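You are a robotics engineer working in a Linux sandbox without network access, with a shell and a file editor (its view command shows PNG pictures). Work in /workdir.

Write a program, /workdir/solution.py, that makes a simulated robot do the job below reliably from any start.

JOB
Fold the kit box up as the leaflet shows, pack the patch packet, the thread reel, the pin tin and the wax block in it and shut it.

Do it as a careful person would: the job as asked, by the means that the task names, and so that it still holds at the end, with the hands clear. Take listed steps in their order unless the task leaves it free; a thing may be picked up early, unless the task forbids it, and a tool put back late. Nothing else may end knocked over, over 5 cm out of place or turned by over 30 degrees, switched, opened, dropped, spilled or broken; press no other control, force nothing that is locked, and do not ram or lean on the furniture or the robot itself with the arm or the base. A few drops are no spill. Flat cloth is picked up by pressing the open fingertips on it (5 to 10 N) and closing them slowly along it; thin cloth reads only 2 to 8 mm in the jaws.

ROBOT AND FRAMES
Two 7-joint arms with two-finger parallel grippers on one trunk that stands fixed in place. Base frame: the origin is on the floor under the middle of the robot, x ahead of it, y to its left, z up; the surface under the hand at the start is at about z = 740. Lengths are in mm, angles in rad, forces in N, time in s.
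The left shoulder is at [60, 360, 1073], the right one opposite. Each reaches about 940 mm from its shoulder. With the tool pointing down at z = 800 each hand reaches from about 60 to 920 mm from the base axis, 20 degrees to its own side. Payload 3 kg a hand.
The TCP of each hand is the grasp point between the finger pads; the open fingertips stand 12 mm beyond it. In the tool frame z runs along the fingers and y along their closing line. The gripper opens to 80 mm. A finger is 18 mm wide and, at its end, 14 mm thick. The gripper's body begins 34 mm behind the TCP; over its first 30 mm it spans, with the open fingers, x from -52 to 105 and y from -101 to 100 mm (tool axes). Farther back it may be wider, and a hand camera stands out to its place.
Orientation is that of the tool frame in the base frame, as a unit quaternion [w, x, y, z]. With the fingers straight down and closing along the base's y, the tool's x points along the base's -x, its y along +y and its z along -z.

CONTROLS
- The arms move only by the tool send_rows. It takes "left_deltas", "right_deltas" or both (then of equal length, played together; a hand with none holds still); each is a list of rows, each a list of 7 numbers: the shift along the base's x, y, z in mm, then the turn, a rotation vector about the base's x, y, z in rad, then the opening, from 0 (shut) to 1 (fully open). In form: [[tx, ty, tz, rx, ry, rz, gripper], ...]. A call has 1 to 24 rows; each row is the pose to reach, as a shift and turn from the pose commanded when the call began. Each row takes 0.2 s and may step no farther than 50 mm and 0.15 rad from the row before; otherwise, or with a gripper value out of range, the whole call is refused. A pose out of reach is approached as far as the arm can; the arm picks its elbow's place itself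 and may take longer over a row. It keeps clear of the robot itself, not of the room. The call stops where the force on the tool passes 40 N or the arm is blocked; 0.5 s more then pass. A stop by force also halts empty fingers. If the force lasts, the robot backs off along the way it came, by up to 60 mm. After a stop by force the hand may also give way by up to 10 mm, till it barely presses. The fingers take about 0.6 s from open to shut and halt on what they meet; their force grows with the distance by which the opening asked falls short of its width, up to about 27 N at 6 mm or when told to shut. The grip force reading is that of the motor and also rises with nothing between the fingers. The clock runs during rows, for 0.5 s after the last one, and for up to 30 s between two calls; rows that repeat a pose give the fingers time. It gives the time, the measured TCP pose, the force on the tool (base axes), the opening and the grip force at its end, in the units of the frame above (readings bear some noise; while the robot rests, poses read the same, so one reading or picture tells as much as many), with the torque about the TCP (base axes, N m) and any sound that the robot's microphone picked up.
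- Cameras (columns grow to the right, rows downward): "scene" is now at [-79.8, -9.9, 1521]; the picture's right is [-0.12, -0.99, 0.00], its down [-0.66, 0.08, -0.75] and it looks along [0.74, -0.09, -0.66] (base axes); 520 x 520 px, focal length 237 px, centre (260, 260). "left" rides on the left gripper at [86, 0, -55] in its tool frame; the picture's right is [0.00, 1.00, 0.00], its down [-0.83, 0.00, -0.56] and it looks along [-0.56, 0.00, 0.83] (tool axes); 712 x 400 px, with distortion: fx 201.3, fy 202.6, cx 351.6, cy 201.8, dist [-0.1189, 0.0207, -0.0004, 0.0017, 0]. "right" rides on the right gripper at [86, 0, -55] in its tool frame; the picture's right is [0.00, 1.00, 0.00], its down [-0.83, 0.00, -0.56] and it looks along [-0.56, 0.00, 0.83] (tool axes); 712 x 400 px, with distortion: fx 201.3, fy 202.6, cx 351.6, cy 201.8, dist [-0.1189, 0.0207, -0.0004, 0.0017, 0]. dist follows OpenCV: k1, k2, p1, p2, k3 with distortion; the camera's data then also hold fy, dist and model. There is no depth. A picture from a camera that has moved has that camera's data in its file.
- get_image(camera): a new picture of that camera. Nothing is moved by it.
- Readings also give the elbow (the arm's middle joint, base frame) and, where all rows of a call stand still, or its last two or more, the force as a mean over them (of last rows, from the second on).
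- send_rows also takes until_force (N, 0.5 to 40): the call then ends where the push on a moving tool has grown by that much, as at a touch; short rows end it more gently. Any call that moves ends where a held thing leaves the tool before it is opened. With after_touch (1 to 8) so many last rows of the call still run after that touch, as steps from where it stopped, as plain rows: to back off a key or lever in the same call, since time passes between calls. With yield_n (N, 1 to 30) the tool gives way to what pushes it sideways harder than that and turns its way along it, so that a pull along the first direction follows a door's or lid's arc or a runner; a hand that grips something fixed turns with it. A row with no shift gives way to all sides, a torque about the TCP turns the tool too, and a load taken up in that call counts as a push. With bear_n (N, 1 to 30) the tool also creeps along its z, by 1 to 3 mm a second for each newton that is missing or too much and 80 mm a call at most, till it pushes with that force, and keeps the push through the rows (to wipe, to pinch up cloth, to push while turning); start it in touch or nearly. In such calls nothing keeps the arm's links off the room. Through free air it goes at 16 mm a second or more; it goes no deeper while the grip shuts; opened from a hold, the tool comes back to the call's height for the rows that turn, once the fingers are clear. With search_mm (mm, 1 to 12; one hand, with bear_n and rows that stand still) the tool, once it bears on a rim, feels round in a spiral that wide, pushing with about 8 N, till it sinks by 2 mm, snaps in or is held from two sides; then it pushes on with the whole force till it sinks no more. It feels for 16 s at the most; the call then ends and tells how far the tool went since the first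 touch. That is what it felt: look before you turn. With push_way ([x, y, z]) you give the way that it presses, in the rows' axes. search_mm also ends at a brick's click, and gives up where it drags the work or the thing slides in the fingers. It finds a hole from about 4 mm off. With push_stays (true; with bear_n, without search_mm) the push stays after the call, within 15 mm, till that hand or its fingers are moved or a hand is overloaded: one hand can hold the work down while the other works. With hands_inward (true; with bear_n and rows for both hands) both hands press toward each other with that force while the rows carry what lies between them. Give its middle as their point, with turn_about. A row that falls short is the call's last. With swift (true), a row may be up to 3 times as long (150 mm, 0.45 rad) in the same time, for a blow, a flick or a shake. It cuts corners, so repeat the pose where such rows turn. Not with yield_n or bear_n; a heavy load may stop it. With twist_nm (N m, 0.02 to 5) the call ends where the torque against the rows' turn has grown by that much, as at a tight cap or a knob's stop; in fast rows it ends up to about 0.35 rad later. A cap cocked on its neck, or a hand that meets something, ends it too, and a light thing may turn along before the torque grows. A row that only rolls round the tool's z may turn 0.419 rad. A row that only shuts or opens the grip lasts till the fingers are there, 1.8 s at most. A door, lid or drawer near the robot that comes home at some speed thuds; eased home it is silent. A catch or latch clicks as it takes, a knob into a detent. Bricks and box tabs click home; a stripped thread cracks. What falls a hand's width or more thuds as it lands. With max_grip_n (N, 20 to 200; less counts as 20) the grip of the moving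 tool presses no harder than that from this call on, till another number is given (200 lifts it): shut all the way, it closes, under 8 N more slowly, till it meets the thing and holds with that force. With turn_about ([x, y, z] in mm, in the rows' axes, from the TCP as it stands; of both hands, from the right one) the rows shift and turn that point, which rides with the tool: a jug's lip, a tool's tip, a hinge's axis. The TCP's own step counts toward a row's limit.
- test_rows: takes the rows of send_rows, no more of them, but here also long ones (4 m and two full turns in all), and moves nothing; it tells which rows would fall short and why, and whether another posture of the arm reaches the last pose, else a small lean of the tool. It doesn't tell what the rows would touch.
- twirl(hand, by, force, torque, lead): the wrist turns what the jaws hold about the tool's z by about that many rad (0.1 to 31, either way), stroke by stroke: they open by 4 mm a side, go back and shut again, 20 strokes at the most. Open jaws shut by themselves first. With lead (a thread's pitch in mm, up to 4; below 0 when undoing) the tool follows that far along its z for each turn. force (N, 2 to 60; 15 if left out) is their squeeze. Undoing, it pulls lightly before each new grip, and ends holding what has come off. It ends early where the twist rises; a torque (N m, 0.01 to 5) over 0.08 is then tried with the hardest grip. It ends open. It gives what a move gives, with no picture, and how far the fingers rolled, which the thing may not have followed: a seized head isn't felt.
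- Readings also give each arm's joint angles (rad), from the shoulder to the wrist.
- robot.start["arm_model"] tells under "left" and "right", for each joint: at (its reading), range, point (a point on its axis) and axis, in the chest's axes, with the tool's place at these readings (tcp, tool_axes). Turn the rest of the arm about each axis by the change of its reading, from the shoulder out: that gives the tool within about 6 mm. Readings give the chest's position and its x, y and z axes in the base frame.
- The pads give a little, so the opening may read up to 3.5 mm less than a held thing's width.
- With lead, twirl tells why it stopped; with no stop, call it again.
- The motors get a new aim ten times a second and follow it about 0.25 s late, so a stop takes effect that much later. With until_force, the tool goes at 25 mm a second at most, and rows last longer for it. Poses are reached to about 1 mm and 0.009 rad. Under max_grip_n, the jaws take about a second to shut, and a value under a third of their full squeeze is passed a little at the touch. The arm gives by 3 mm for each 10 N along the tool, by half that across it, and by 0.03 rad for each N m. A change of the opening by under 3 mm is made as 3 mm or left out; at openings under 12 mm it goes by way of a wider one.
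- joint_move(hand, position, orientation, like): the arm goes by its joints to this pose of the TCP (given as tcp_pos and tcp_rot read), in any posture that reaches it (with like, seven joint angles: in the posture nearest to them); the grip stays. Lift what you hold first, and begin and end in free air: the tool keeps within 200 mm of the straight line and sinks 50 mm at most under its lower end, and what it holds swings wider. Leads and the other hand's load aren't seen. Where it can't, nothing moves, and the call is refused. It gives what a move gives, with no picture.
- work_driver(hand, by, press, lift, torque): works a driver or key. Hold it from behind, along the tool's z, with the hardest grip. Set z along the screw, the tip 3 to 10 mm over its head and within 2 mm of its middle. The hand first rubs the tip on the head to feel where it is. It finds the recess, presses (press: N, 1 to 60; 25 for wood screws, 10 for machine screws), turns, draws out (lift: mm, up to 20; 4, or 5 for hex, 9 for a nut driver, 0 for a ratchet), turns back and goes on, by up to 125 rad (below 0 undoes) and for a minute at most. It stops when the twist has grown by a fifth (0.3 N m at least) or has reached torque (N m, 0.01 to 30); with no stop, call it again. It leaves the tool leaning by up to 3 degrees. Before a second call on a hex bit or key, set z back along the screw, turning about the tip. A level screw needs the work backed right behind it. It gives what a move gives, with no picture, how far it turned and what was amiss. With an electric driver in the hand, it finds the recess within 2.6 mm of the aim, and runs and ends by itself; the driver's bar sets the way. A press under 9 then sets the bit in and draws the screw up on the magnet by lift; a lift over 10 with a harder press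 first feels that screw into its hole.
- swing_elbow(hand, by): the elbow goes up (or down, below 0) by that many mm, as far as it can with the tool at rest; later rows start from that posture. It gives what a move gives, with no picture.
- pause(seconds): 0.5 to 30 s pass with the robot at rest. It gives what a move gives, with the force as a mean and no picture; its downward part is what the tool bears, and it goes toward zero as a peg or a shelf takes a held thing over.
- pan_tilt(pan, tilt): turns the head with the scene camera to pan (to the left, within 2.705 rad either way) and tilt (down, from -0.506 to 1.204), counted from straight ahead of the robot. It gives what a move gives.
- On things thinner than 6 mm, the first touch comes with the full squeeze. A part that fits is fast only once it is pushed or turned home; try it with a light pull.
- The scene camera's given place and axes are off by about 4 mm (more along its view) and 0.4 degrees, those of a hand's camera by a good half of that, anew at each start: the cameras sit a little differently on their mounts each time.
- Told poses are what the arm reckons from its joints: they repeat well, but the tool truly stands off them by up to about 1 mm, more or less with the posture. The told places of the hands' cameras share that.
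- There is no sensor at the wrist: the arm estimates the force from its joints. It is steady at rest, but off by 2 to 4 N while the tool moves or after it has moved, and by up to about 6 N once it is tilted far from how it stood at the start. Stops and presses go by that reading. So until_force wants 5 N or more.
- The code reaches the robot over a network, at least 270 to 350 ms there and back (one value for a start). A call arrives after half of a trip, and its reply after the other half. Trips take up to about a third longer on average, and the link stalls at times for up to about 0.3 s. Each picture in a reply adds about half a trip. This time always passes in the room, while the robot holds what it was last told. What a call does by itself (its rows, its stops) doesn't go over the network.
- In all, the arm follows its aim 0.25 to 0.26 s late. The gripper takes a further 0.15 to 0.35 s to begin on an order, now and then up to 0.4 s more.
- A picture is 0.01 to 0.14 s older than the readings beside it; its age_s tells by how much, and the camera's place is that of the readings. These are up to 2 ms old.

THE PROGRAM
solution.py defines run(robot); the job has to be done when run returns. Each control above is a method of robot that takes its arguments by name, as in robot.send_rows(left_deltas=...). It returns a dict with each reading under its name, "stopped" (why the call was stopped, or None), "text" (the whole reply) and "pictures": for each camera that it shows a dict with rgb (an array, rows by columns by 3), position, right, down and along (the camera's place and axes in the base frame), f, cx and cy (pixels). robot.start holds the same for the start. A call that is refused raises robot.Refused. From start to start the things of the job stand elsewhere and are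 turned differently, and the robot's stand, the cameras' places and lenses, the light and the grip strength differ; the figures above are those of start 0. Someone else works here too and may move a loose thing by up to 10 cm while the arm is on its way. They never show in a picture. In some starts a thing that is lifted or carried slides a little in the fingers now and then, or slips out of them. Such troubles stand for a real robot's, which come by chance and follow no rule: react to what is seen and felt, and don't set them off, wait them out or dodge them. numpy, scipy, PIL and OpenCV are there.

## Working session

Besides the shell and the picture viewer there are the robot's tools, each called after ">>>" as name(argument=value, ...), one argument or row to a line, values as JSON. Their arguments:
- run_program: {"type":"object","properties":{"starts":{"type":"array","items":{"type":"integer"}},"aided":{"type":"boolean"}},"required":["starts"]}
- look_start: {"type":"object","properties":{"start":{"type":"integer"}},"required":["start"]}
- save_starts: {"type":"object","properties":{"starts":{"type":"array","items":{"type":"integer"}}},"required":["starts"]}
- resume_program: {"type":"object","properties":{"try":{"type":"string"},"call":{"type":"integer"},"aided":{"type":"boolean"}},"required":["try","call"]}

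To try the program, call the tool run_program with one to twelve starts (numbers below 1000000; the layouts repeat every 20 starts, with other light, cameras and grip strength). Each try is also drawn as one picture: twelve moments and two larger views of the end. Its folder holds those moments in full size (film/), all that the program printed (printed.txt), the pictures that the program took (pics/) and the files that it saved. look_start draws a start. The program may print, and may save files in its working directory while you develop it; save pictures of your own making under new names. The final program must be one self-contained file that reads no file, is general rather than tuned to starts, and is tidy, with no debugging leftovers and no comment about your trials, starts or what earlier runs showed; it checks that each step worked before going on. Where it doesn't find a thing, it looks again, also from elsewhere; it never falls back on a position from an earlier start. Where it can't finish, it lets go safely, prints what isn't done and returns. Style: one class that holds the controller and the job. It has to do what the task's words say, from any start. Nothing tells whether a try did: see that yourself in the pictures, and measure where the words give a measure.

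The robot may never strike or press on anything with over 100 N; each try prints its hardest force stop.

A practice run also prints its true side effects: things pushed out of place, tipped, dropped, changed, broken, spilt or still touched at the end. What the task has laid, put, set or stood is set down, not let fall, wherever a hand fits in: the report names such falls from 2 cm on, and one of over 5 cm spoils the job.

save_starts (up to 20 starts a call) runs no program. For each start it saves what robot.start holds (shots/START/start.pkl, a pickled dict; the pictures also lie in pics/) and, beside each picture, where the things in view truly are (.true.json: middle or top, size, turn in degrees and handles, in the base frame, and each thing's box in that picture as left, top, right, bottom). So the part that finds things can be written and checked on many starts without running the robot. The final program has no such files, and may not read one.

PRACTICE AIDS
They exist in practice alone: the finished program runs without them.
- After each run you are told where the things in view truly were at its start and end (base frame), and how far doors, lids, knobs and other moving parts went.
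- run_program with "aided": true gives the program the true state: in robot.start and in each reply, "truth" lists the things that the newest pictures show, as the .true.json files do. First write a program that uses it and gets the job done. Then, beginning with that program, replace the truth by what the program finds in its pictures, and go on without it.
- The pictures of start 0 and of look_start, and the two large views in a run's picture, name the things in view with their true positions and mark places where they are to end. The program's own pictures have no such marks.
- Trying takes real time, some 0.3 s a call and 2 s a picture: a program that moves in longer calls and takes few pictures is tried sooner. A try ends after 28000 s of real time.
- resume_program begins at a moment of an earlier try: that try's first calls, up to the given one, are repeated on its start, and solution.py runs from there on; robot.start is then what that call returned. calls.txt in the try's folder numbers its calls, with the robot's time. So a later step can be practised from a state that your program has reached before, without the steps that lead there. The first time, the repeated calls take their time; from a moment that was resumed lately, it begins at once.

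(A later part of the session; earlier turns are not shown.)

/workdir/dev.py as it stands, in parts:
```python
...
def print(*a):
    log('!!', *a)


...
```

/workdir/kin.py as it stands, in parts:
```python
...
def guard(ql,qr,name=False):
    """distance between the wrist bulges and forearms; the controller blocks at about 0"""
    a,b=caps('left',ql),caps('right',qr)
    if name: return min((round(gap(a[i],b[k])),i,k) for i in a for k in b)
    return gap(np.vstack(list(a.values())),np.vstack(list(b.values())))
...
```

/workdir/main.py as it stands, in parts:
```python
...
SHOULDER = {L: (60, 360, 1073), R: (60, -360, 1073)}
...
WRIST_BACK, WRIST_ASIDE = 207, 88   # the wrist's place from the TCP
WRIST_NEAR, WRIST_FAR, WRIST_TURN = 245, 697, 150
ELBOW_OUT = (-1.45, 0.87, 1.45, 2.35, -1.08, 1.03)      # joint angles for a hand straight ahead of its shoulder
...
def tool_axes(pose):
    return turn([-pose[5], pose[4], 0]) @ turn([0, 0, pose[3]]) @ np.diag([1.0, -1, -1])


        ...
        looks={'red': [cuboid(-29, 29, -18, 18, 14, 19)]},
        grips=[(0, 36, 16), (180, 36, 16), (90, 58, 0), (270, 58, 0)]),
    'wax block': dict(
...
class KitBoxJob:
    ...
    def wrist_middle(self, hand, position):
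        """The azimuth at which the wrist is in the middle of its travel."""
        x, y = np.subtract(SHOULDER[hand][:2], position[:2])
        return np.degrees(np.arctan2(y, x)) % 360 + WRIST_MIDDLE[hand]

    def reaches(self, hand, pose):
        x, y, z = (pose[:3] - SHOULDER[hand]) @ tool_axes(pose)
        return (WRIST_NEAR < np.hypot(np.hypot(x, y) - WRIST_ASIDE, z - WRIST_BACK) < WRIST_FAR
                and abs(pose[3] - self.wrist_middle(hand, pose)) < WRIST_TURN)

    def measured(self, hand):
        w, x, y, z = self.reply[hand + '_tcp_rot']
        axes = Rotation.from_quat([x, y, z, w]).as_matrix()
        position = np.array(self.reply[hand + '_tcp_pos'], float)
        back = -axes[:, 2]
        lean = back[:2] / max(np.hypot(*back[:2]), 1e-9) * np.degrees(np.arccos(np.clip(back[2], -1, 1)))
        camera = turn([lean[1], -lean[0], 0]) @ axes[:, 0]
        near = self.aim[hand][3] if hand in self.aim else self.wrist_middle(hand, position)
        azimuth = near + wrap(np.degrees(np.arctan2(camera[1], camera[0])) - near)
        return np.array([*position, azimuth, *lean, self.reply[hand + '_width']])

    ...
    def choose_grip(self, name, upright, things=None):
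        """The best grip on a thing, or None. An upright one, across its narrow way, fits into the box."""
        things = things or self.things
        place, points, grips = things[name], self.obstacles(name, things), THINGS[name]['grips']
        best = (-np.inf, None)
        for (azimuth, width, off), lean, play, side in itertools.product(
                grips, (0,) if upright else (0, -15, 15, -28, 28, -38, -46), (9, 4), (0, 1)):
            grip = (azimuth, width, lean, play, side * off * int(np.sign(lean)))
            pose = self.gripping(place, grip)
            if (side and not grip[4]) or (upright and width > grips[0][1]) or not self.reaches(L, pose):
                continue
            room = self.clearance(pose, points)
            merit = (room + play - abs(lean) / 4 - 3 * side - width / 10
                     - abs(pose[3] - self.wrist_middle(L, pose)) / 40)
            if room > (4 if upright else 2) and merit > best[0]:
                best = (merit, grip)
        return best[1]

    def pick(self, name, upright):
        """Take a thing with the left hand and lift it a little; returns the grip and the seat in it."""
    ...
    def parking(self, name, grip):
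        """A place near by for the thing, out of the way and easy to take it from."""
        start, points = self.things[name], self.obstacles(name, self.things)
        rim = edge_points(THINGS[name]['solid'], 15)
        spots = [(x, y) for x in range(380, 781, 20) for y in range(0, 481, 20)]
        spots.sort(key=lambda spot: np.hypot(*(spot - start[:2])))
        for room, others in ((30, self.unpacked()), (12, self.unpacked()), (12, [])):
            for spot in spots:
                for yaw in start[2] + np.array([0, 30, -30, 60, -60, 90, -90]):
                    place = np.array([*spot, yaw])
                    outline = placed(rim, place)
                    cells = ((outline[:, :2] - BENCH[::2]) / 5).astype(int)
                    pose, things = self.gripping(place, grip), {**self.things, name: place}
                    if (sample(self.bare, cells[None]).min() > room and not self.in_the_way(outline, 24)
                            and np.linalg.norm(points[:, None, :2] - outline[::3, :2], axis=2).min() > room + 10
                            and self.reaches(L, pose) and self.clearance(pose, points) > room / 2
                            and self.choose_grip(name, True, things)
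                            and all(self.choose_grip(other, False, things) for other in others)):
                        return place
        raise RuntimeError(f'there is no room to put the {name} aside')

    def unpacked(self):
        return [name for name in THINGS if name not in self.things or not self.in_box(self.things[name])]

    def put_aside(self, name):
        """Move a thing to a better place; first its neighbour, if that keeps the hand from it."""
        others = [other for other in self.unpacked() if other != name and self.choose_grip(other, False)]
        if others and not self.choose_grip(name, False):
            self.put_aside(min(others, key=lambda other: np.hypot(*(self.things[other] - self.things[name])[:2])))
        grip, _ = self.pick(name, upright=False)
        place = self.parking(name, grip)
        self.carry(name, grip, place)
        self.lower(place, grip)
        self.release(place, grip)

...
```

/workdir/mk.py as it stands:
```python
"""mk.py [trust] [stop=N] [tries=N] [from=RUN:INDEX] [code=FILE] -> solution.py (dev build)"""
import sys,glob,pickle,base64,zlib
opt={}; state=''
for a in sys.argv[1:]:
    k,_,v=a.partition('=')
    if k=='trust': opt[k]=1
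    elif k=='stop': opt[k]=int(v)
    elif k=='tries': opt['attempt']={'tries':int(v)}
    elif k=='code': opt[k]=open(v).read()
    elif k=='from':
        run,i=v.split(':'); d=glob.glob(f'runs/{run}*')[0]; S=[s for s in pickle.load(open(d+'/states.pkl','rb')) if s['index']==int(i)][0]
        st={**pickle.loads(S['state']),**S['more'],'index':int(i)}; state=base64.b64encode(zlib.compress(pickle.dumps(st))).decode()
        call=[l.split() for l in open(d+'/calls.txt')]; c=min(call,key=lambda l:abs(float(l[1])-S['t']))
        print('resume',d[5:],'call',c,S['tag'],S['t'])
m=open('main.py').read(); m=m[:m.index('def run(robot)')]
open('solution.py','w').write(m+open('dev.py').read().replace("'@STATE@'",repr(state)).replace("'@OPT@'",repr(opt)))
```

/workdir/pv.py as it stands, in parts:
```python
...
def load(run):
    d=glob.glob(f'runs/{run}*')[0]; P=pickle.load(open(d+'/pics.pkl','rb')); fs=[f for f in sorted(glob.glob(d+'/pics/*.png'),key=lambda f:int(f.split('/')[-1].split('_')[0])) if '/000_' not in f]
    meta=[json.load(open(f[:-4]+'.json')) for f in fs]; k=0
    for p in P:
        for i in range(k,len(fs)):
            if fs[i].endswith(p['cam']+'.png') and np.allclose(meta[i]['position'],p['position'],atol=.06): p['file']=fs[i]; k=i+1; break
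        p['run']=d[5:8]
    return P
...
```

```bash
cd /workdir && python3 - <<'E'
s=open('main.py').read()
def rep(a,b,n=1):
    global s
    assert s.count(a)==n,(a,s.count(a))
    s=s.replace(a,b)
a=s.index("    def reaches(self"); b=s.index("    def measured")
s=s[:a]+'''    def stretch(self, hand, pose):
        """The distance from shoulder to wrist."""
        x, y, z = (pose[:3] - SHOULDER[hand]) @ tool_axes(pose)
        return np.hypot(np.hypot(x, y) - WRIST_ASIDE, z - WRIST_BACK)

    def reaches(self, hand, pose, far=WRIST_FAR):
        return WRIST_NEAR < self.stretch(hand, pose) < far and abs(pose[3] - self.wrist_middle(hand, pose)) < WRIST_TURN

'''+s[b:]
rep("WRIST_NEAR, WRIST_FAR, WRIST_TURN = 245, 697, 150","WRIST_NEAR, WRIST_FAR, WRIST_FARTHEST, WRIST_TURN = 245, 692, 714, 150")
rep("""            if (side and not grip[4]) or (upright and width > grips[0][1]) or not self.reaches(L, pose):
                continue
""","""            if ((side and not grip[4]) or (upright and width > grips[0][1])
                    or not self.reaches(L, pose, WRIST_FAR + 8 if upright else WRIST_FARTHEST)):
                continue
""")
rep("""            merit = (room + play - abs(lean) / 4 - 3 * side - width / 10
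""","""            merit = (room + play - abs(lean) / 4 - 3 * side - width / 10 - max(0, self.stretch(L, pose) - WRIST_FAR)
""")
rep("""        for room, others in ((30, self.unpacked()), (12, self.unpacked()), (12, [])):
""","""        rest = {other: place for other, place in self.things.items() if other != name}
        free = [other for other in self.unpacked() if other != name and self.choose_grip(other, False, rest)]
        for room, others in ((30, free), (12, free), (12, [])):
""")
rep("(0, 36, 16), (180, 36, 16)","(0, 36, 17), (180, 36, 17)")
open('main.py','w').write(s)
E
time timeout 400 python3 fake.py 2 17 | grep -vE "fold_(ear|front|wing|side)|draw_box|shut |hands 11|is packed" | cut -c1-420 | sed 's/\. / /g; s/\.\]/]/g; s/np.float64//g' | head -20
```

```text
== 2 t=914 calls=427  pin tin [732 -21  77]->[740  20  77] grip(0, 36, 0, 9, 0) pin tin [732 -21  77]->[740  20  77] grip(0, 36, 0, 9, 0)
== 17 t=1164 calls=554  thread reel [635 187 -86]->[660 180 -86] grip(200, 40, 0, 9, 0) pin tin [842 -86 161]->[760 180  71] grip(180, 36, -46, 9, -17)
real	0m12.125s
user	0m21.978s
sys	0m0.128s
```

```bash
cd /workdir && python3 - <<'E'
s=open('main.py').read()
def rep(a,b,n=1):
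    global s
    assert s.count(a)==n,(a,s.count(a))
    s=s.replace(a,b)
rep("""        rest = {other: place for other, place in self.things.items() if other != name}
        free = [other for other in self.unpacked() if other != name and self.choose_grip(other, False, rest)]
""","""        free = [other for other in self.unpacked() if other != name and self.choose_grip(other, False, self.but(name))]
""")
rep("""    def unpacked(self):""","""    def but(self, name):
        return {other: place for other, place in self.things.items() if other != name}

    def unpacked(self):""")
a=s.index("        others = [other for other in self.unpacked() if other != name and self.choose_grip(other, False)]"); b=s.index("        grip, _ = self.pick(name, upright=False)")
s=s[:a]+'''        for other in self.unpacked():
            if (other != name and not self.choose_grip(name, False)
                    and self.choose_grip(name, False, self.but(other)) and self.choose_grip(other, False)):
                self.put_aside(other)
'''+s[b:]
open('main.py','w').write(s)
E
time timeout 400 python3 fake.py 2 | grep -vE "fold_(ear|front|wing|side)|draw_box|shut |hands 11" | cut -c1-420 | sed 's/\. / /g; s/\.\]/]/g; s/np.float64//g' | head -20; python3 mk.py trust tries=2
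```

```text
== 2 t=1164 calls=566  pin tin [732 -21  77]->[740  20  77] grip(0, 36, 0, 9, 0) thread reel [ 736  159 -106]->[ 740  180 -106] grip(220, 40, 0, 9, 0) patch packet [884  69 -38]->[780 260  -8] grip(180, 46, 28, 9, 25)
real	0m16.486s
user	0m16.266s
sys	0m0.379s
```

>>> run_program(
  starts=[2,17,16,7],
  aided=true,
)

```text
start 2: the program ran to its end; ended at 509 s after 235 calls; force stops 0; side effects: none; picture: runs/045_start2/film.png
truly, at the start (base frame, mm): kit box middle [539.0, -228.0, 741.0], turned 69.0 degrees; patch packet middle [884.0, 69.0, 750.0], turned -38.0 degrees; kit box inside top [537.0, -227.0, 743.0], turned 69.0 degrees; thread reel middle [736.0, 159.0, 754.0], turned -106.0 degrees; pin tin middle [732.0, -21.0, 749.0], turned 77.0 degrees; wax block middle [655.0, 180.0, 749.0], turned 19.0 degrees; kit box front wall middle [639.0, -267.0, 741.0], turned to -0.0 degrees (shut 90.0, open 0.0); kit box wall top middle [666.0, -278.0, 741.0], turned to -0.0 degrees (shut 90.0, open 0.0); kit box inner wall middle [692.0, -288.0, 741.0], turned to -0.0 degrees (shut 90.0, open 0.0); kit box left front ear middle [598.0, -372.0, 741.0], turned to -0.0 degrees (shut 90.0, open 0.0); kit box right front ear middle [680.0, -163.0, 741.0], turned to -0.0 degrees (shut 90.0, open 0.0); kit box left side middle [498.0, -332.0, 741.0], turned to 0.0 degrees (shut 90.0, open 0.0); kit box right side middle [580.0, -124.0, 741.0], turned to -0.0 degrees (shut 90.0, open 0.0); kit box back wall middle [439.0, -189.0, 741.0], turned to -0.0 degrees (shut 90.0, open 0.0); kit box left back ear middle [399.0, -293.0, 741.0], turned to 0.0 degrees (shut 90.0, open 0.0); folded teal t-shirt middle [544.0, 436.0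, 791.0], turned -90.0 degrees
truly, at the end (base frame, mm): kit box middle [501.0, -134.0, 742.0], turned 179.0 degrees; patch packet middle [884.0, 69.0, 750.0], turned -38.0 degrees; kit box inside top [501.0, -136.0, 743.0], turned 179.0 degrees; thread reel middle [736.0, 159.0, 754.0], turned -106.0 degrees; pin tin middle [740.0, 19.0, 749.0], turned 77.0 degrees; wax block middle [655.0, 180.0, 749.0], turned 19.0 degrees; folded teal t-shirt middle [544.0, 436.0, 791.0], turned -90.0 degrees; folded teal t-shirt middle [546.0, 442.0, 771.0], turned -89.0 degrees; kit box lid flap middle [497.0, -441.0, 742.0], turned to 0.0 degrees (shut 90.0, open 0.0); folded teal t-shirt middle [534.0, 436.0, 750.0], turned -91.0 degrees; kit box lid middle [498.0, -343.0, 741.0], turned to -0.0 degrees (shut 90.0, open 0.0); kit box right lid wing middle [396.0, -345.0, 742.0], turned to 0.1 degrees (shut 90.0, open 0.0); kit box left lid wing middle [600.0, -348.0, 742.0], turned to 0.3 degrees (shut 90.0, open 0.0); kit box right back ear middle [396.0, -233.0, 767.0], turned to -38.6 degrees (shut 90.0, open 0.0); kit box back wall middle [500.0, -241.0, 742.0], turned to 0.0 degrees (shut 90.0, open 0.0); kit box left back ear middle [603.0, -237.0, 767.0], turned to -37.4 degrees (shut 90.0, open 0.0)
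truly, parts that move: kit box front wall turns from 90 (shut) to 0 (open) degrees: -0 at the start, -0.5 to 1 on the way, 0 at the end; kit box wall top turns from 90 (shut) to 0 (open) degrees: -0 at the start, -0 to 40.5 on the way, 17 at the end; kit box inner wall turns from 90 (shut) to 0 (open) degrees: -0 at the start, -0 to 24.7 on the way, 8.6 at the end; kit box left front ear turns from 90 (shut) to 0 (open) degrees: -0 at the start, -67 to 160.6 on the way, 83.8 at the end; kit box right front ear turns from 90 (shut) to 0 (open) degrees: -0 at the start, -68.5 to 162.7 on the way, 85.2 at the end; kit box left side turns from 90 (shut) to 0 (open) degrees: 0 at the start, 0 to 157.3 on the way, 91.2 at the end; kit box right side turns from 90 (shut) to 0 (open) degrees: -0 at the start, -0 to 157.7 on the way, 91.6 at the end; kit box back wall turns from 90 (shut) to 0 (open) degrees: -0 at the start, -0.3 to 0.3 on the way, 0 at the end

start 17: the program ran to its end; ended at 1396 s after 671 calls; force stops 1, the hardest at 45 N; side effects: none; picture: runs/045_start17/film.png
truly, at the start (base frame, mm): kit box middle [606.0, -115.0, 741.0], turned 161.0 degrees; patch packet middle [770.0, 181.0, 750.0], turned -88.0 degrees; kit box inside top [605.0, -117.0, 743.0], turned 161.0 degrees; thread reel middle [635.0, 187.0, 754.0], turned -86.0 degrees; pin tin middle [842.0, -86.0, 749.0], turned 161.0 degrees; wax block middle [687.0, 106.0, 749.0], turned 50.0 degrees; kit box left back ear middle [676.0, -253.0, 741.0], turned to 0.0 degrees (shut 90.0, open 0.0); kit box left side middle [712.0, -152.0, 741.0], turned to 0.0 degrees (shut 90.0, open 0.0); folded teal t-shirt middle [544.0, 436.0, 791.0], turned -90.0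 degrees; kit box back wall middle [570.0, -216.0, 741.0], turned to -0.0 degrees (shut 90.0, open 0.0); folded teal t-shirt middle [546.0, 442.0, 771.0], turned -89.0 degrees; kit box left lid wing middle [631.0, -349.0, 741.0], turned to 0.0 degrees (shut 90.0, open 0.0); folded teal t-shirt middle [534.0, 436.0, 750.0], turned -91.0 degrees; kit box lid middle [536.0, -312.0, 741.0], turned to 0.0 degrees (shut 90.0, open 0.0); kit box left front ear middle [747.0, -51.0, 741.0], turned to -0.0 degrees (shut 90.0, open 0.0); kit box front wall middle [642.0, -14.0, 741.0], turned to -0.0 degrees (shut 90.0, open 0.0)
truly, at the end (base frame, mm): kit box middle [478.0, 56.0, 741.0], turned -178.0 degrees; patch packet middle [511.0, 60.0, 753.0], turned -88.0 degrees; kit box inside top [478.0, 54.0, 743.0], turned -178.0 degrees; thread reel middle [446.0, 9.0, 757.0], turned -76.0 degrees; pin tin middle [444.0, 57.0, 752.0], turned -88.0 degrees; wax block middle [444.0, 107.0, 752.0], turned -1.0 degrees; folded teal t-shirt middle [544.0, 436.0, 791.0], turned -90.0 degrees; folded teal t-shirt middle [546.0, 442.0, 771.0], turned -89.0 degrees; folded teal t-shirt middle [534.0, 436.0, 750.0], turned -91.0 degrees; kit box wall top middle [476.0, 134.0, 793.0], turned to 75.8 degrees (shut 90.0, open 0.0); kit box front wall middle [476.0, 138.0, 767.0], turned to 89.6 degrees (shut 90.0, open 0.0); kit box inner wall middle [476.0, 131.0, 769.0], turned to 103.1 degrees (shut 90.0, open 0.0); cone dish middle [628.0, -708.0, 745.0], turned -90.0 degrees; kit box lid middle [481.0, -39.0, 856.0], turned to 52.0 degrees (shut 90.0, open 0.0); kit box lid flap middle [480.0, -1.0, 938.0], turned to 54.7 degrees (shut 90.0, open 0.0); kit box right lid wing middle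 [402.0, -21.0, 855.0], turned to 101.1 degrees (shut 90.0, open 0.0)
truly, parts that move: kit box left back ear turns from 90 (shut) to 0 (open) degrees: 0 at the start, -68.3 to 172 on the way, 91.4 at the end; kit box left side turns from 90 (shut) to 0 (open) degrees: 0 at the start, 0 to 157.6 on the way, 88.7 at the end; kit box back wall turns from 90 (shut) to 0 (open) degrees: -0 at the start, -0.3 to 90.5 on the way, 56.3 at the end; kit box left lid wing turns from 90 (shut) to 0 (open) degrees: 0 at the start, 0 to 172 on the way, 87.5 at the end; kit box lid turns from 90 (shut) to 0 (open) degrees: 0 at the start, -1 to 86.4 on the way, 52 at the end; kit box left front ear turns from 90 (shut) to 0 (open) degrees: -0 at the start, -68.3 to 161.1 on the way, 89.6 at the end; kit box front wall turns from 90 (shut) to 0 (open) degrees: -0 at the start, -0 to 90.7 on the way, 89.6 at the end; kit box lid flap turns from 90 (shut) to 0 (open) degrees: 0 at the start, -0.1 to 137.6 on the way, 54.7 at the end

start 16: the program ran to its end; ended at 196 s after 93 calls; force stops 2, the hardest at 49 N; side effects: none; picture: runs/045_start16/film.png
truly, at the start (base frame, mm): kit box middle [520.0, -172.0, 741.0], turned -146.0 degrees; patch packet middle [400.0, 95.0, 750.0], turned 79.0 degrees; kit box inside top [521.0, -174.0, 743.0], turned -146.0 degrees; thread reel middle [778.0, 104.0, 754.0], turned 102.0 degrees; pin tin middle [535.0, 119.0, 749.0], turned -164.0 degrees; wax block middle [520.0, 212.0, 749.0], turned -26.0 degrees; kit box back wall middle [581.0, -261.0, 741.0], turned to -0.0 degrees (shut 90.0, open 0.0); kit box left back ear middle [673.0, -197.0, 741.0], turned to 0.0 degrees (shut 90.0, open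 0.0); kit box right back ear middle [488.0, -324.0, 741.0], turned to 0.0 degrees (shut 90.0, open 0.0); kit box lid middle [638.0, -345.0, 741.0], turned to 0.0 degrees (shut 90.0, open 0.0); kit box left side middle [612.0, -109.0, 741.0], turned to 0.0 degrees (shut 90.0, open 0.0); kit box right side middle [427.0, -236.0, 741.0], turned to 0.0 degrees (shut 90.0, open 0.0); kit box left lid wing middle [724.0, -290.0, 741.0], turned to 0.0 degrees (shut 90.0, open 0.0); kit box right lid wing middle [556.0, -405.0, 741.0], turned to 0.0 degrees (shut 90.0, open 0.0); kit box front wall middle [459.0, -84.0, 741.0], turned to -0.0 degrees (shut 90.0, open 0.0); folded teal t-shirt middle [444.0, 436.0, 791.0], turned -90.0 degrees
truly, at the end (base frame, mm): kit box middle [522.0, -172.0, 742.0], turned -146.0 degrees; patch packet middle [660.0, 200.0, 750.0], turned 110.0 degrees; kit box inside top [523.0, -174.0, 743.0], turned -146.0 degrees; thread reel middle [778.0, 104.0, 754.0], turned 102.0 degrees; pin tin middle [440.0, 241.0, 749.0], turned -104.0 degrees; wax block middle [520.0, 212.0, 749.0], turned -26.0 degrees; folded teal t-shirt middle [444.0, 436.0, 791.0], turned -90.0 degrees; folded teal t-shirt middle [446.0, 442.0, 771.0], turned -89.0 degrees; folded teal t-shirt middle [434.0, 436.0, 750.0], turned -91.0 degrees; kit box right lid wing middle [558.0, -405.0, 742.0], turned to 0.0 degrees (shut 90.0, open 0.0); kit box right back ear middle [490.0, -324.0, 742.0], turned to 0.0 degrees (shut 90.0, open 0.0); kit box right side middle [429.0, -236.0, 742.0], turned to 0.0 degrees (shut 90.0, open 0.0); kit box lid middle [640.0, -345.0, 741.0], turned to 0.0 degrees (shut 90.0, open 0.0); kit box back wall middle [582.0, -261.0, 741.0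], turned to -0.0 degrees (shut 90.0, open 0.0); kit box lid flap middle [695.0, -425.0, 741.0], turned to 0.0 degrees (shut 90.0, open 0.0); cone dish middle [528.0, -708.0, 745.0], turned -90.0 degrees
truly, parts that move: kit box back wall turns from 90 (shut) to 0 (open) degrees: -0 at the start, -0 to -0 on the way, -0 at the end; kit box left back ear turns from 90 (shut) to 0 (open) degrees: 0 at the start, 0 to 0 on the way, 0 at the end; kit box right back ear turns from 90 (shut) to 0 (open) degrees: 0 at the start, 0 to 0 on the way, 0 at the end; kit box lid turns from 90 (shut) to 0 (open) degrees: 0 at the start, 0 to 0 on the way, 0 at the end; kit box left side turns from 90 (shut) to 0 (open) degrees: 0 at the start, 0 to 0 on the way, 0 at the end; kit box right side turns from 90 (shut) to 0 (open) degrees: 0 at the start, 0 to 0 on the way, 0 at the end; kit box left lid wing turns from 90 (shut) to 0 (open) degrees: 0 at the start, 0 to 0 on the way, 0 at the end; kit box right lid wing turns from 90 (shut) to 0 (open) degrees: 0 at the start, 0 to 0 on the way, 0 at the end

start 7: the program ran to its end; ended at 680 s after 303 calls; force stops 0; side effects: none; picture: runs/045_start7/film.png
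truly, at the start (base frame, mm): kit box middle [437.0, -201.0, 741.0], turned -179.0 degrees; patch packet middle [705.0, 141.0, 750.0], turned 144.0 degrees; kit box inside top [437.0, -203.0, 743.0], turned -179.0 degrees; thread reel middle [605.0, 13.0, 754.0], turned -72.0 degrees; pin tin middle [690.0, 5.0, 749.0], turned -85.0 degrees; wax block middle [612.0, 253.0, 749.0], turned -32.0 degrees; folded teal t-shirt middle [444.0, 436.0, 791.0], turned -90.0 degrees; folded teal t-shirt middle [446.0, 442.0, 771.0], turned -89.0 degrees; folded teal t-shirt middle [434.0, 436.0, 750.0], turned -91.0 degrees; kit box left side middle [549.0, -198.0, 741.0], turned to 0.0 degrees (shut 90.0, open 0.0); kit box left front ear middle [546.0, -91.0, 741.0], turned to -0.0 degrees (shut 90.0, open 0.0); kit box front wall middle [434.0, -94.0, 741.0], turned to -0.0 degrees (shut 90.0, open 0.0); kit box wall top middle [434.0, -65.0, 741.0], turned to -0.0 degrees (shut 90.0, open 0.0); kit box inner wall middle [433.0, -36.0, 741.0], turned to -0.0 degrees (shut 90.0, open 0.0); kit box left back ear middle [551.0, -305.0, 741.0], turned to 0.0 degrees (shut 90.0, open 0.0); kit box back wall middle [439.0, -308.0, 741.0], turned to -0.0 degrees (shut 90.0, open 0.0)
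truly, at the end (base frame, mm): kit box middle [503.0, -128.0, 742.0], turned 179.0 degrees; patch packet middle [705.0, 141.0, 750.0], turned 144.0 degrees; kit box inside top [503.0, -129.0, 743.0], turned 179.0 degrees; thread reel middle [521.0, 220.0, 754.0], turned -73.0 degrees; pin tin middle [741.0, 20.0, 749.0], turned 4.0 degrees; wax block middle [612.0, 253.0, 749.0], turned -32.0 degrees; folded teal t-shirt middle [444.0, 436.0, 791.0], turned -90.0 degrees; folded teal t-shirt middle [446.0, 442.0, 771.0], turned -89.0 degrees; folded teal t-shirt middle [434.0, 436.0, 750.0], turned -91.0 degrees; kit box lid flap middle [496.0, -434.0, 742.0], turned to 0.0 degrees (shut 90.0, open 0.0); kit box lid middle [498.0, -337.0, 741.0], turned to 0.0 degrees (shut 90.0, open 0.0); kit box right lid wing middle [397.0, -338.0, 742.0], turned to 0.1 degrees (shut 90.0, open 0.0); kit box left lid wing middle [600.0, -343.0, 742.0], turned to 0.3 degrees (shut 90.0, open 0.0); kit box right back ear middle [397.0, -226.0, 768.0], turned to -39.3 degrees (shut 90.0, open 0.0); kit box back wall middle [501.0, -235.0, 742.0], turned to -0.0 degrees (shut 90.0, open 0.0); kit box left back ear middle [605.0, -231.0, 767.0], turned to -38.3 degrees (shut 90.0, open 0.0)
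truly, parts that move: kit box left side turns from 90 (shut) to 0 (open) degrees: 0 at the start, 0 to 157.6 on the way, 90.7 at the end; kit box left front ear turns from 90 (shut) to 0 (open) degrees: -0 at the start, -68.2 to 161.9 on the way, 87.9 at the end; kit box front wall turns from 90 (shut) to 0 (open) degrees: -0 at the start, -0.2 to 90.6 on the way, 52.1 at the end; kit box wall top turns from 90 (shut) to 0 (open) degrees: -0 at the start, -0 to 69.4 on the way, 38.6 at the end; kit box inner wall turns from 90 (shut) to 0 (open) degrees: -0 at the start, -0 to 135.4 on the way, 77.1 at the end; kit box left back ear turns from 90 (shut) to 0 (open) degrees: 0 at the start, -68.1 to 0 on the way, -38.3 at the end; kit box back wall turns from 90 (shut) to 0 (open) degrees: -0 at the start, -0.1 to 0.5 on the way, -0 at the end; kit box lid turns from 90 (shut) to 0 (open) degrees: 0 at the start, 0 to 0 on the way, 0 at the end
```

```bash
cd /workdir; for s in 2 17 16 7; do echo "=== $s"; ./G 045_start$s | sed -E 's/ ; \[-?[0-9]+ -?[0-9]+ -?[0-9]+\][A-Z0-9 -]*$//; s/ t=[0-9]+//' | tr '\n' ' ' | cut -c1-4200; echo; done
```

```text
=== 2
 #0 find_box #1 calibrate right ; mount [0.8 -0.5 -3.3 -0.3 0.6 0.4] [0.9 -1 -0.3] 0.83 #2 calibrate left ; mount [1.3 -0.7 0.7 -0 0.2 0.1] [0.7 -0.4 -0.4] 0.85 #3 clear_table #4 turn_box ; p15 RS 28/27.5 ; p18 RS 50/48.5 #5 fold_side left ; p22 LS 29/27.9 ; p25 LS 94/93.9 #6 fold_side right ; p28 box [-1.1 -3.5 -0.3] 0.88 ; p28 RS 90/94.3 #7 fold_ear left -1 ; p31 LFE 80/83.8 #8 fold_ear right -1 ; p34 RFE 84/85.2 #9 fold_front ; p37 box [-0.2 7.1 0.1] 0.66 ; p37 IW 1/0.9 !! fold_front : the inner wall stands at 1 degrees ; p40 IW 28/8.6 !! fold_front : the inner wall stands at 9 degrees #10 rest right #11 rest left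 !! Not done: fold the front wall, draw the box on, fold the right back ear, fold the left back ear, fold the left wing, fold the right wing, fold the flap, fold the back wall, pack the patch packet, p 

=== 17
 #0 find_box ; p0 box [3.2 -7.1 -0.1] 1.00 #1 calibrate right ; mount [0.4 -1.1 -0.1 0.1 -0 -0 ] [0.7 -0.2 -0.4] 0.94 #2 calibrate left ; mount [-3 -1.1 0.6 0.1 0.2 0.1] [-0.1 -0.3 -0.5] 0.96 #3 clear_table #4 turn_box ; p15 RS 25/27.0 ; p18 RS 48/47.7 #5 fold_side left ; p22 LS 29/27.5 ; p25 LS 94/94.2 #6 fold_side right ; p28 box [-1.4 -3.3 -0.1] 0.93 ; p28 RS 93/94.4 #7 fold_ear left -1 ; p31 LFE 84/84.4 #8 fold_ear right -1 ; p34 RFE 84/85.2 #9 fold_front ; p37 IW 28/23.4 ; 493.1 fold_front:1195 stopped in row 1 (left hand): the held thing left the tool; ; 502.2 fold_front:1195 stopped in row 5 (left hand): the held thing left the tool; ; 515.2 fold_front:1197 stopped in row 4 (left hand): the held thing left the tool; ; off fold_front:1197 left [0.4 -2.8 14.1 -0.1 -0.5 0.2] ; off fold_front:1198 left [0.1 -2.3 14.9 -0.1 -0.6 0.2] !! fold_front : the tabs have not clicked in ; 569.1 fold_front:1197 click, click ; p40 FW 90/89.6 #10 draw_box_on #11 fold_ear right 1 ; p45 RBE 90/90.9 #12 fold_ear left 1 ; p48 LBE 91/91.4 #13 fold_wing left ; p51 LLW 28/25.5 ; p54 LLW 102/101.3 #14 fold_wing right ; p57 RLW 25/26.9 ; p60 RLW 100/101.3 #15 fold_flap ; p63 LF 25/28.5 ; p66 LF 72/70.5 #16 fold_back_wall ; p68 BW 42/41.6 #17 pack patch packet ; p73 seat -0.5 0.69 [0.6 0.3 8.1] 0 ; p74 seat -2.9 0.39 [0.3 0.4 8.2] 0 ; pat[-31.9 3.6 13 ] y90 t0 #18 pack thread reel ; p80 seat 3.1 1.00 [0.1 0.5 4.2] 0 ; p81 seat 5.5 1.00 [0.7 -0.2 3.8] 0 ; pat[-31.9 3.6 13 ] y90 t0 thr[32 58.4 17 ] y101 t0 #19 pack pin tin ; 1101.5 carry:870<put_aside:922 stopped in row 6 (left hand): the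 held thing left the tool; !! pack pin tin: stopped in row 6 (left hand): the held thing left the tool ; p93 seat -0.6 1.00 [0.3 -0.6 8.5] 0 ; p94 seat -2.7 1.00 [-0 -0 9.2] 0 ; pat[-31.9 3.6 13 ] y90 t0 thr[33 58.4 17 ] y101 t0 pin[34.1 3.4 12 ] y90 t0 #20 pack wax block ; p100 seat -0.5 1.00 [-0.8 0.6 9.5] 0 ; 1212.8 carry:870<pack:954 stopped in row 13 (left hand): the held thing left the tool; !! pack wax block: stopped in row 13 (left hand): the held thing left the tool ; 1217.0 let_go:1300 stopped in row 17 (left hand): the force on the tool changed ; p105 seat -0.4 1.00 [-0.8 0.2 9.4] 0 ; p106 seat 0.3 1.00 [-0.8 -0.1 8.8] 0 ; 1255.9 lower:852<pack:964 stopped in row 15 (left hand): the force on the tool changed ; pat[-31.9 3.6 13 ] y90 t0 thr[33 59.4 17 ] y101 t0 pin[34.1 5.4 12 ] y90 t0 wax[33.2 -43.6 12 ] y179 t0 #21 shut ; p109 L 88/47.4 !! shut : the lid stands at 47 degrees ; p110 box [0.4 -0.7 0.1] 0.37 NOFIT ; 1377.6 shut:1277 stopped in row 10 (right hand): the force on the tool passed !! shut : stopped in row 10 (right hand): the force on the tool passed its limit at 45 N #22 rest right #23 rest left !! Not done: shut the lid 

=== 16
 #0 find_box ; p0 box [-4.3 -4.1 0.3] 1.00 #1 calibrate right ; mount [-1.8 -0.2 -1.1 -0 -0.1 -0.1] [0.3 0.7 0.3] 0.99 #2 calibrate left ; mount [1.3 1.7 1.1 -0.1 -0.1 -0 ] [-0.3 0 0.1] 0.96 #3 clear_table ; p8 thread reel [774.8 103.3 11.7] [-3.2 -0.7 9.7] ; p14 thread reel [774.7 103.4 12 ] [-3.3 -0.6 10 ] #4 turn_box ; 146.7 lift_edge:997<turn_box:1112 stopped in row 5 (right hand): the force on the tool passed !! turn_box : stopped in row 5 (right hand): the force on the tool passed its limit at 49 N ; 176.4 lift_edge:997<turn_box:1112 stopped in row 4 (right hand): the force on the tool passed !! turn_box : stopped in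 row 4 (right hand): the force on the tool passed its limit at 40 N #5 rest right #6 rest left !! Not done: turn the box, fold the left side, fold the right side, fold the left front ear, fold the right front ear, fold the front wall, draw the box on, fold the right back ear, fold the left back 

=== 7
 #0 find_box ; p0 box [13.2 -3.9 0 ] 1.00 #1 calibrate right ; mount [-1.4 0.1 -1.5 0.1 -0 -0 ] [0.8 0.5 0.1] 0.94 #2 calibrate left ; mount [-2 1 -2.8 -0.3 -0.1 -0.1] [0 0.9 0.3] 0.93 #3 clear_table #4 turn_box ; p20 RS 24/28.1 ; p23 RS 47/48.5 #5 fold_side left ; p27 LS 28/27.8 ; p30 LS 94/94.2 #6 fold_side right ; p33 box [-1.2 -3.6 0.1] 0.88 ; p33 RS 80/94.5 #7 fold_ear left -1 ; p36 LFE 84/85.3 #8 fold_ear right -1 ; p39 RFE 88/88.2 #9 fold_front ; p42 IW 26/22.2 ; 559.5 fold_front:1192 stopped in row 10 (left hand): the held thing left the tool; ; off fold_front:1197 left [0.7 -2.2 13.6 -0.2 -0.6 0 ] ; off fold_front:1198 left [0.9 -1.7 14.4 -0.2 -0.6 0 ] !! fold_front : the tabs have not clicked in ; off fold_front:1197 left [0.5 -2.3 13.6 -0.2 -0.5 0.1] ; off fold_front:1198 left [0.8 -2.1 14 -0.2 -0.5 0.1] !! fold_front : the tabs have not clicked in #10 rest right #11 rest left !! Not done: fold the front wall, draw the box on, fold the right back ear, fold the left back ear, fold the left wing, fold the right wing, fold the flap, fold the back wall, pack the patch packet, p 
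```

```bash
cd /workdir && ./G 045_start16 '^#4' '^#5' | grep -E "lift_edge|stand_by r|elb" | cut -c1-220; python3 - <<'E'
import pickle,numpy as np,kin
np.set_printoptions(precision=2,suppress=True,linewidth=200)
for run in ('044_start16','045_start16'):
  for s in pickle.load(open(f'runs/{run}/sends.pkl','rb')):
    if 'lift_edge' in s['where'] and s['stop']:
        q=s['q']; P=kin.fk('right',q['right'])[2]; print(run,s['t'],np.array(q['right']),np.array(q['left']),'elbow',P[3].round(),'wrist',P[4].round(),kin.guard(q['left'],q['right'],True),s['stop'][:170])
E
tail -c 600 runs/045_start16/printed.txt
```

```text
stand_by right 7.4s elbow 48 [-2 0.8 1.6 2.6 -1.1 1 -1.7] [0.4 -0.1 0.1 0.1 -0 0]
stand_by left 8.6s elbow 49 [-0.7 0.9 1.4 2.2 -1 1.1 -1.3] [-0 -0 0.2 0.1 -0 -0]
elb 69/42
141.0 lift_edge:991 l[-26.6 -46.9 3.2] e[-0.3 0.4 9.8] F[2 -8 24] w0.0 r[162.1 43.8 14.1] e[-0.3 -0.2 0.1] F[1 0 1] w0.0 | [520 -173 -146]
145.1 lift_edge:992 l[-26.6 -46.8 3.2] e[-0.3 0.5 9.8] F[-0 -7 23] w0.0 r[156 43.2 -0.1] e[-0.3 -0.7 0.6] F[2 -1 -1] w0.0 | 
146.7 lift_edge:997 l[-26.4 -46.9 3.4] e[-1.6 0.5 10] F[1 0 2] w0.0 r[152.8 44 -0.1] e[32.6 0.2 -43.8] F[1 2 -1] w0.0 stopped in row 5 (right hand): the force on the tool passed its limit at 49 N | 
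stand_by left 2.4s elbow 48 [-0.7 0.9 1.3 2.2 -1 1 -1.3] [0.7 0.1 -0.4 -0 0 -0.1]
elb 68/41
170.8 lift_edge:991 l[-28 -45.5 3.2] e[-1.4 0.8 10.1] F[2 -8 24] w0.0 r[163.1 41.5 14.1] e[0 -0.7 0.1] F[0 0 -0] w0.0 | 
174.9 lift_edge:992 l[-27.7 -46.8 3.2] e[-1.4 0.9 10.1] F[2 -6 23] w0.0 r[157.4 41.2 0] e[0.1 0.4 0.7] F[2 0 3] w0.0 | [522 -173 -145]
176.4 lift_edge:997 l[-28.2 -46.3 3.4] e[-2.5 0.9 10.3] F[1 -0 2] w0.0 r[154.1 41.7 0.2] e[33.7 -0 -43.5] F[2 -0 1] w0.0 stopped in row 4 (right hand): the force on the tool passed its limit at 40 N | [521 -173 -145]
044_start16 141.1 [-1.17  0.78  1.01  2.63 -1.54  0.64 -0.96] [ 0.01  1.21  0.98  1.63 -1.17  1.   -1.13] elbow [ 224. -566. 1266.] wrist [ 383. -380.  959.] (104, 'l6', 'l6') stopped in row 10 (right hand): the force on the tool passed its limit at 40 N (the readings are from after the stop); the commanded pose is now the measured one
044_start16 165.9 [-1.14  0.74  0.98  2.63 -1.52  0.6  -0.97] [ 0.01  1.2   0.97  1.63 -1.17  0.99 -1.13] elbow [ 227. -556. 1274.] wrist [ 382. -381.  959.] (105, 'l6', 'l6') stopped in row 10 (right hand): the force on the tool passed its limit at 40 N (the readings are from after the stop); the commanded pose is now the measured one
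045_start16 146.7 [-1.16  0.79  1.01  2.62 -1.53  0.64 -0.96] [ 0.    1.2   0.98  1.64 -1.17  1.   -1.13] elbow [ 227. -565. 1264.] wrist [ 386. -377.  959.] (101, 'l6', 'l6') stopped in row 5 (right hand): the force on the tool passed its limit at 49 N (the readings are from after the stop); the commanded pose is now the measured one
045_start16 176.4 [-1.12  0.75  0.98  2.62 -1.51  0.61 -0.98] [ 0.    1.2   0.97  1.64 -1.17  0.99 -1.14] elbow [ 230. -556. 1272.] wrist [ 387. -378.  959.] (104, 'l6', 'l6') stopped in row 4 (right hand): the force on the tool passed its limit at 40 N (the readings are from after the stop); the commanded pose is now the measured one
```

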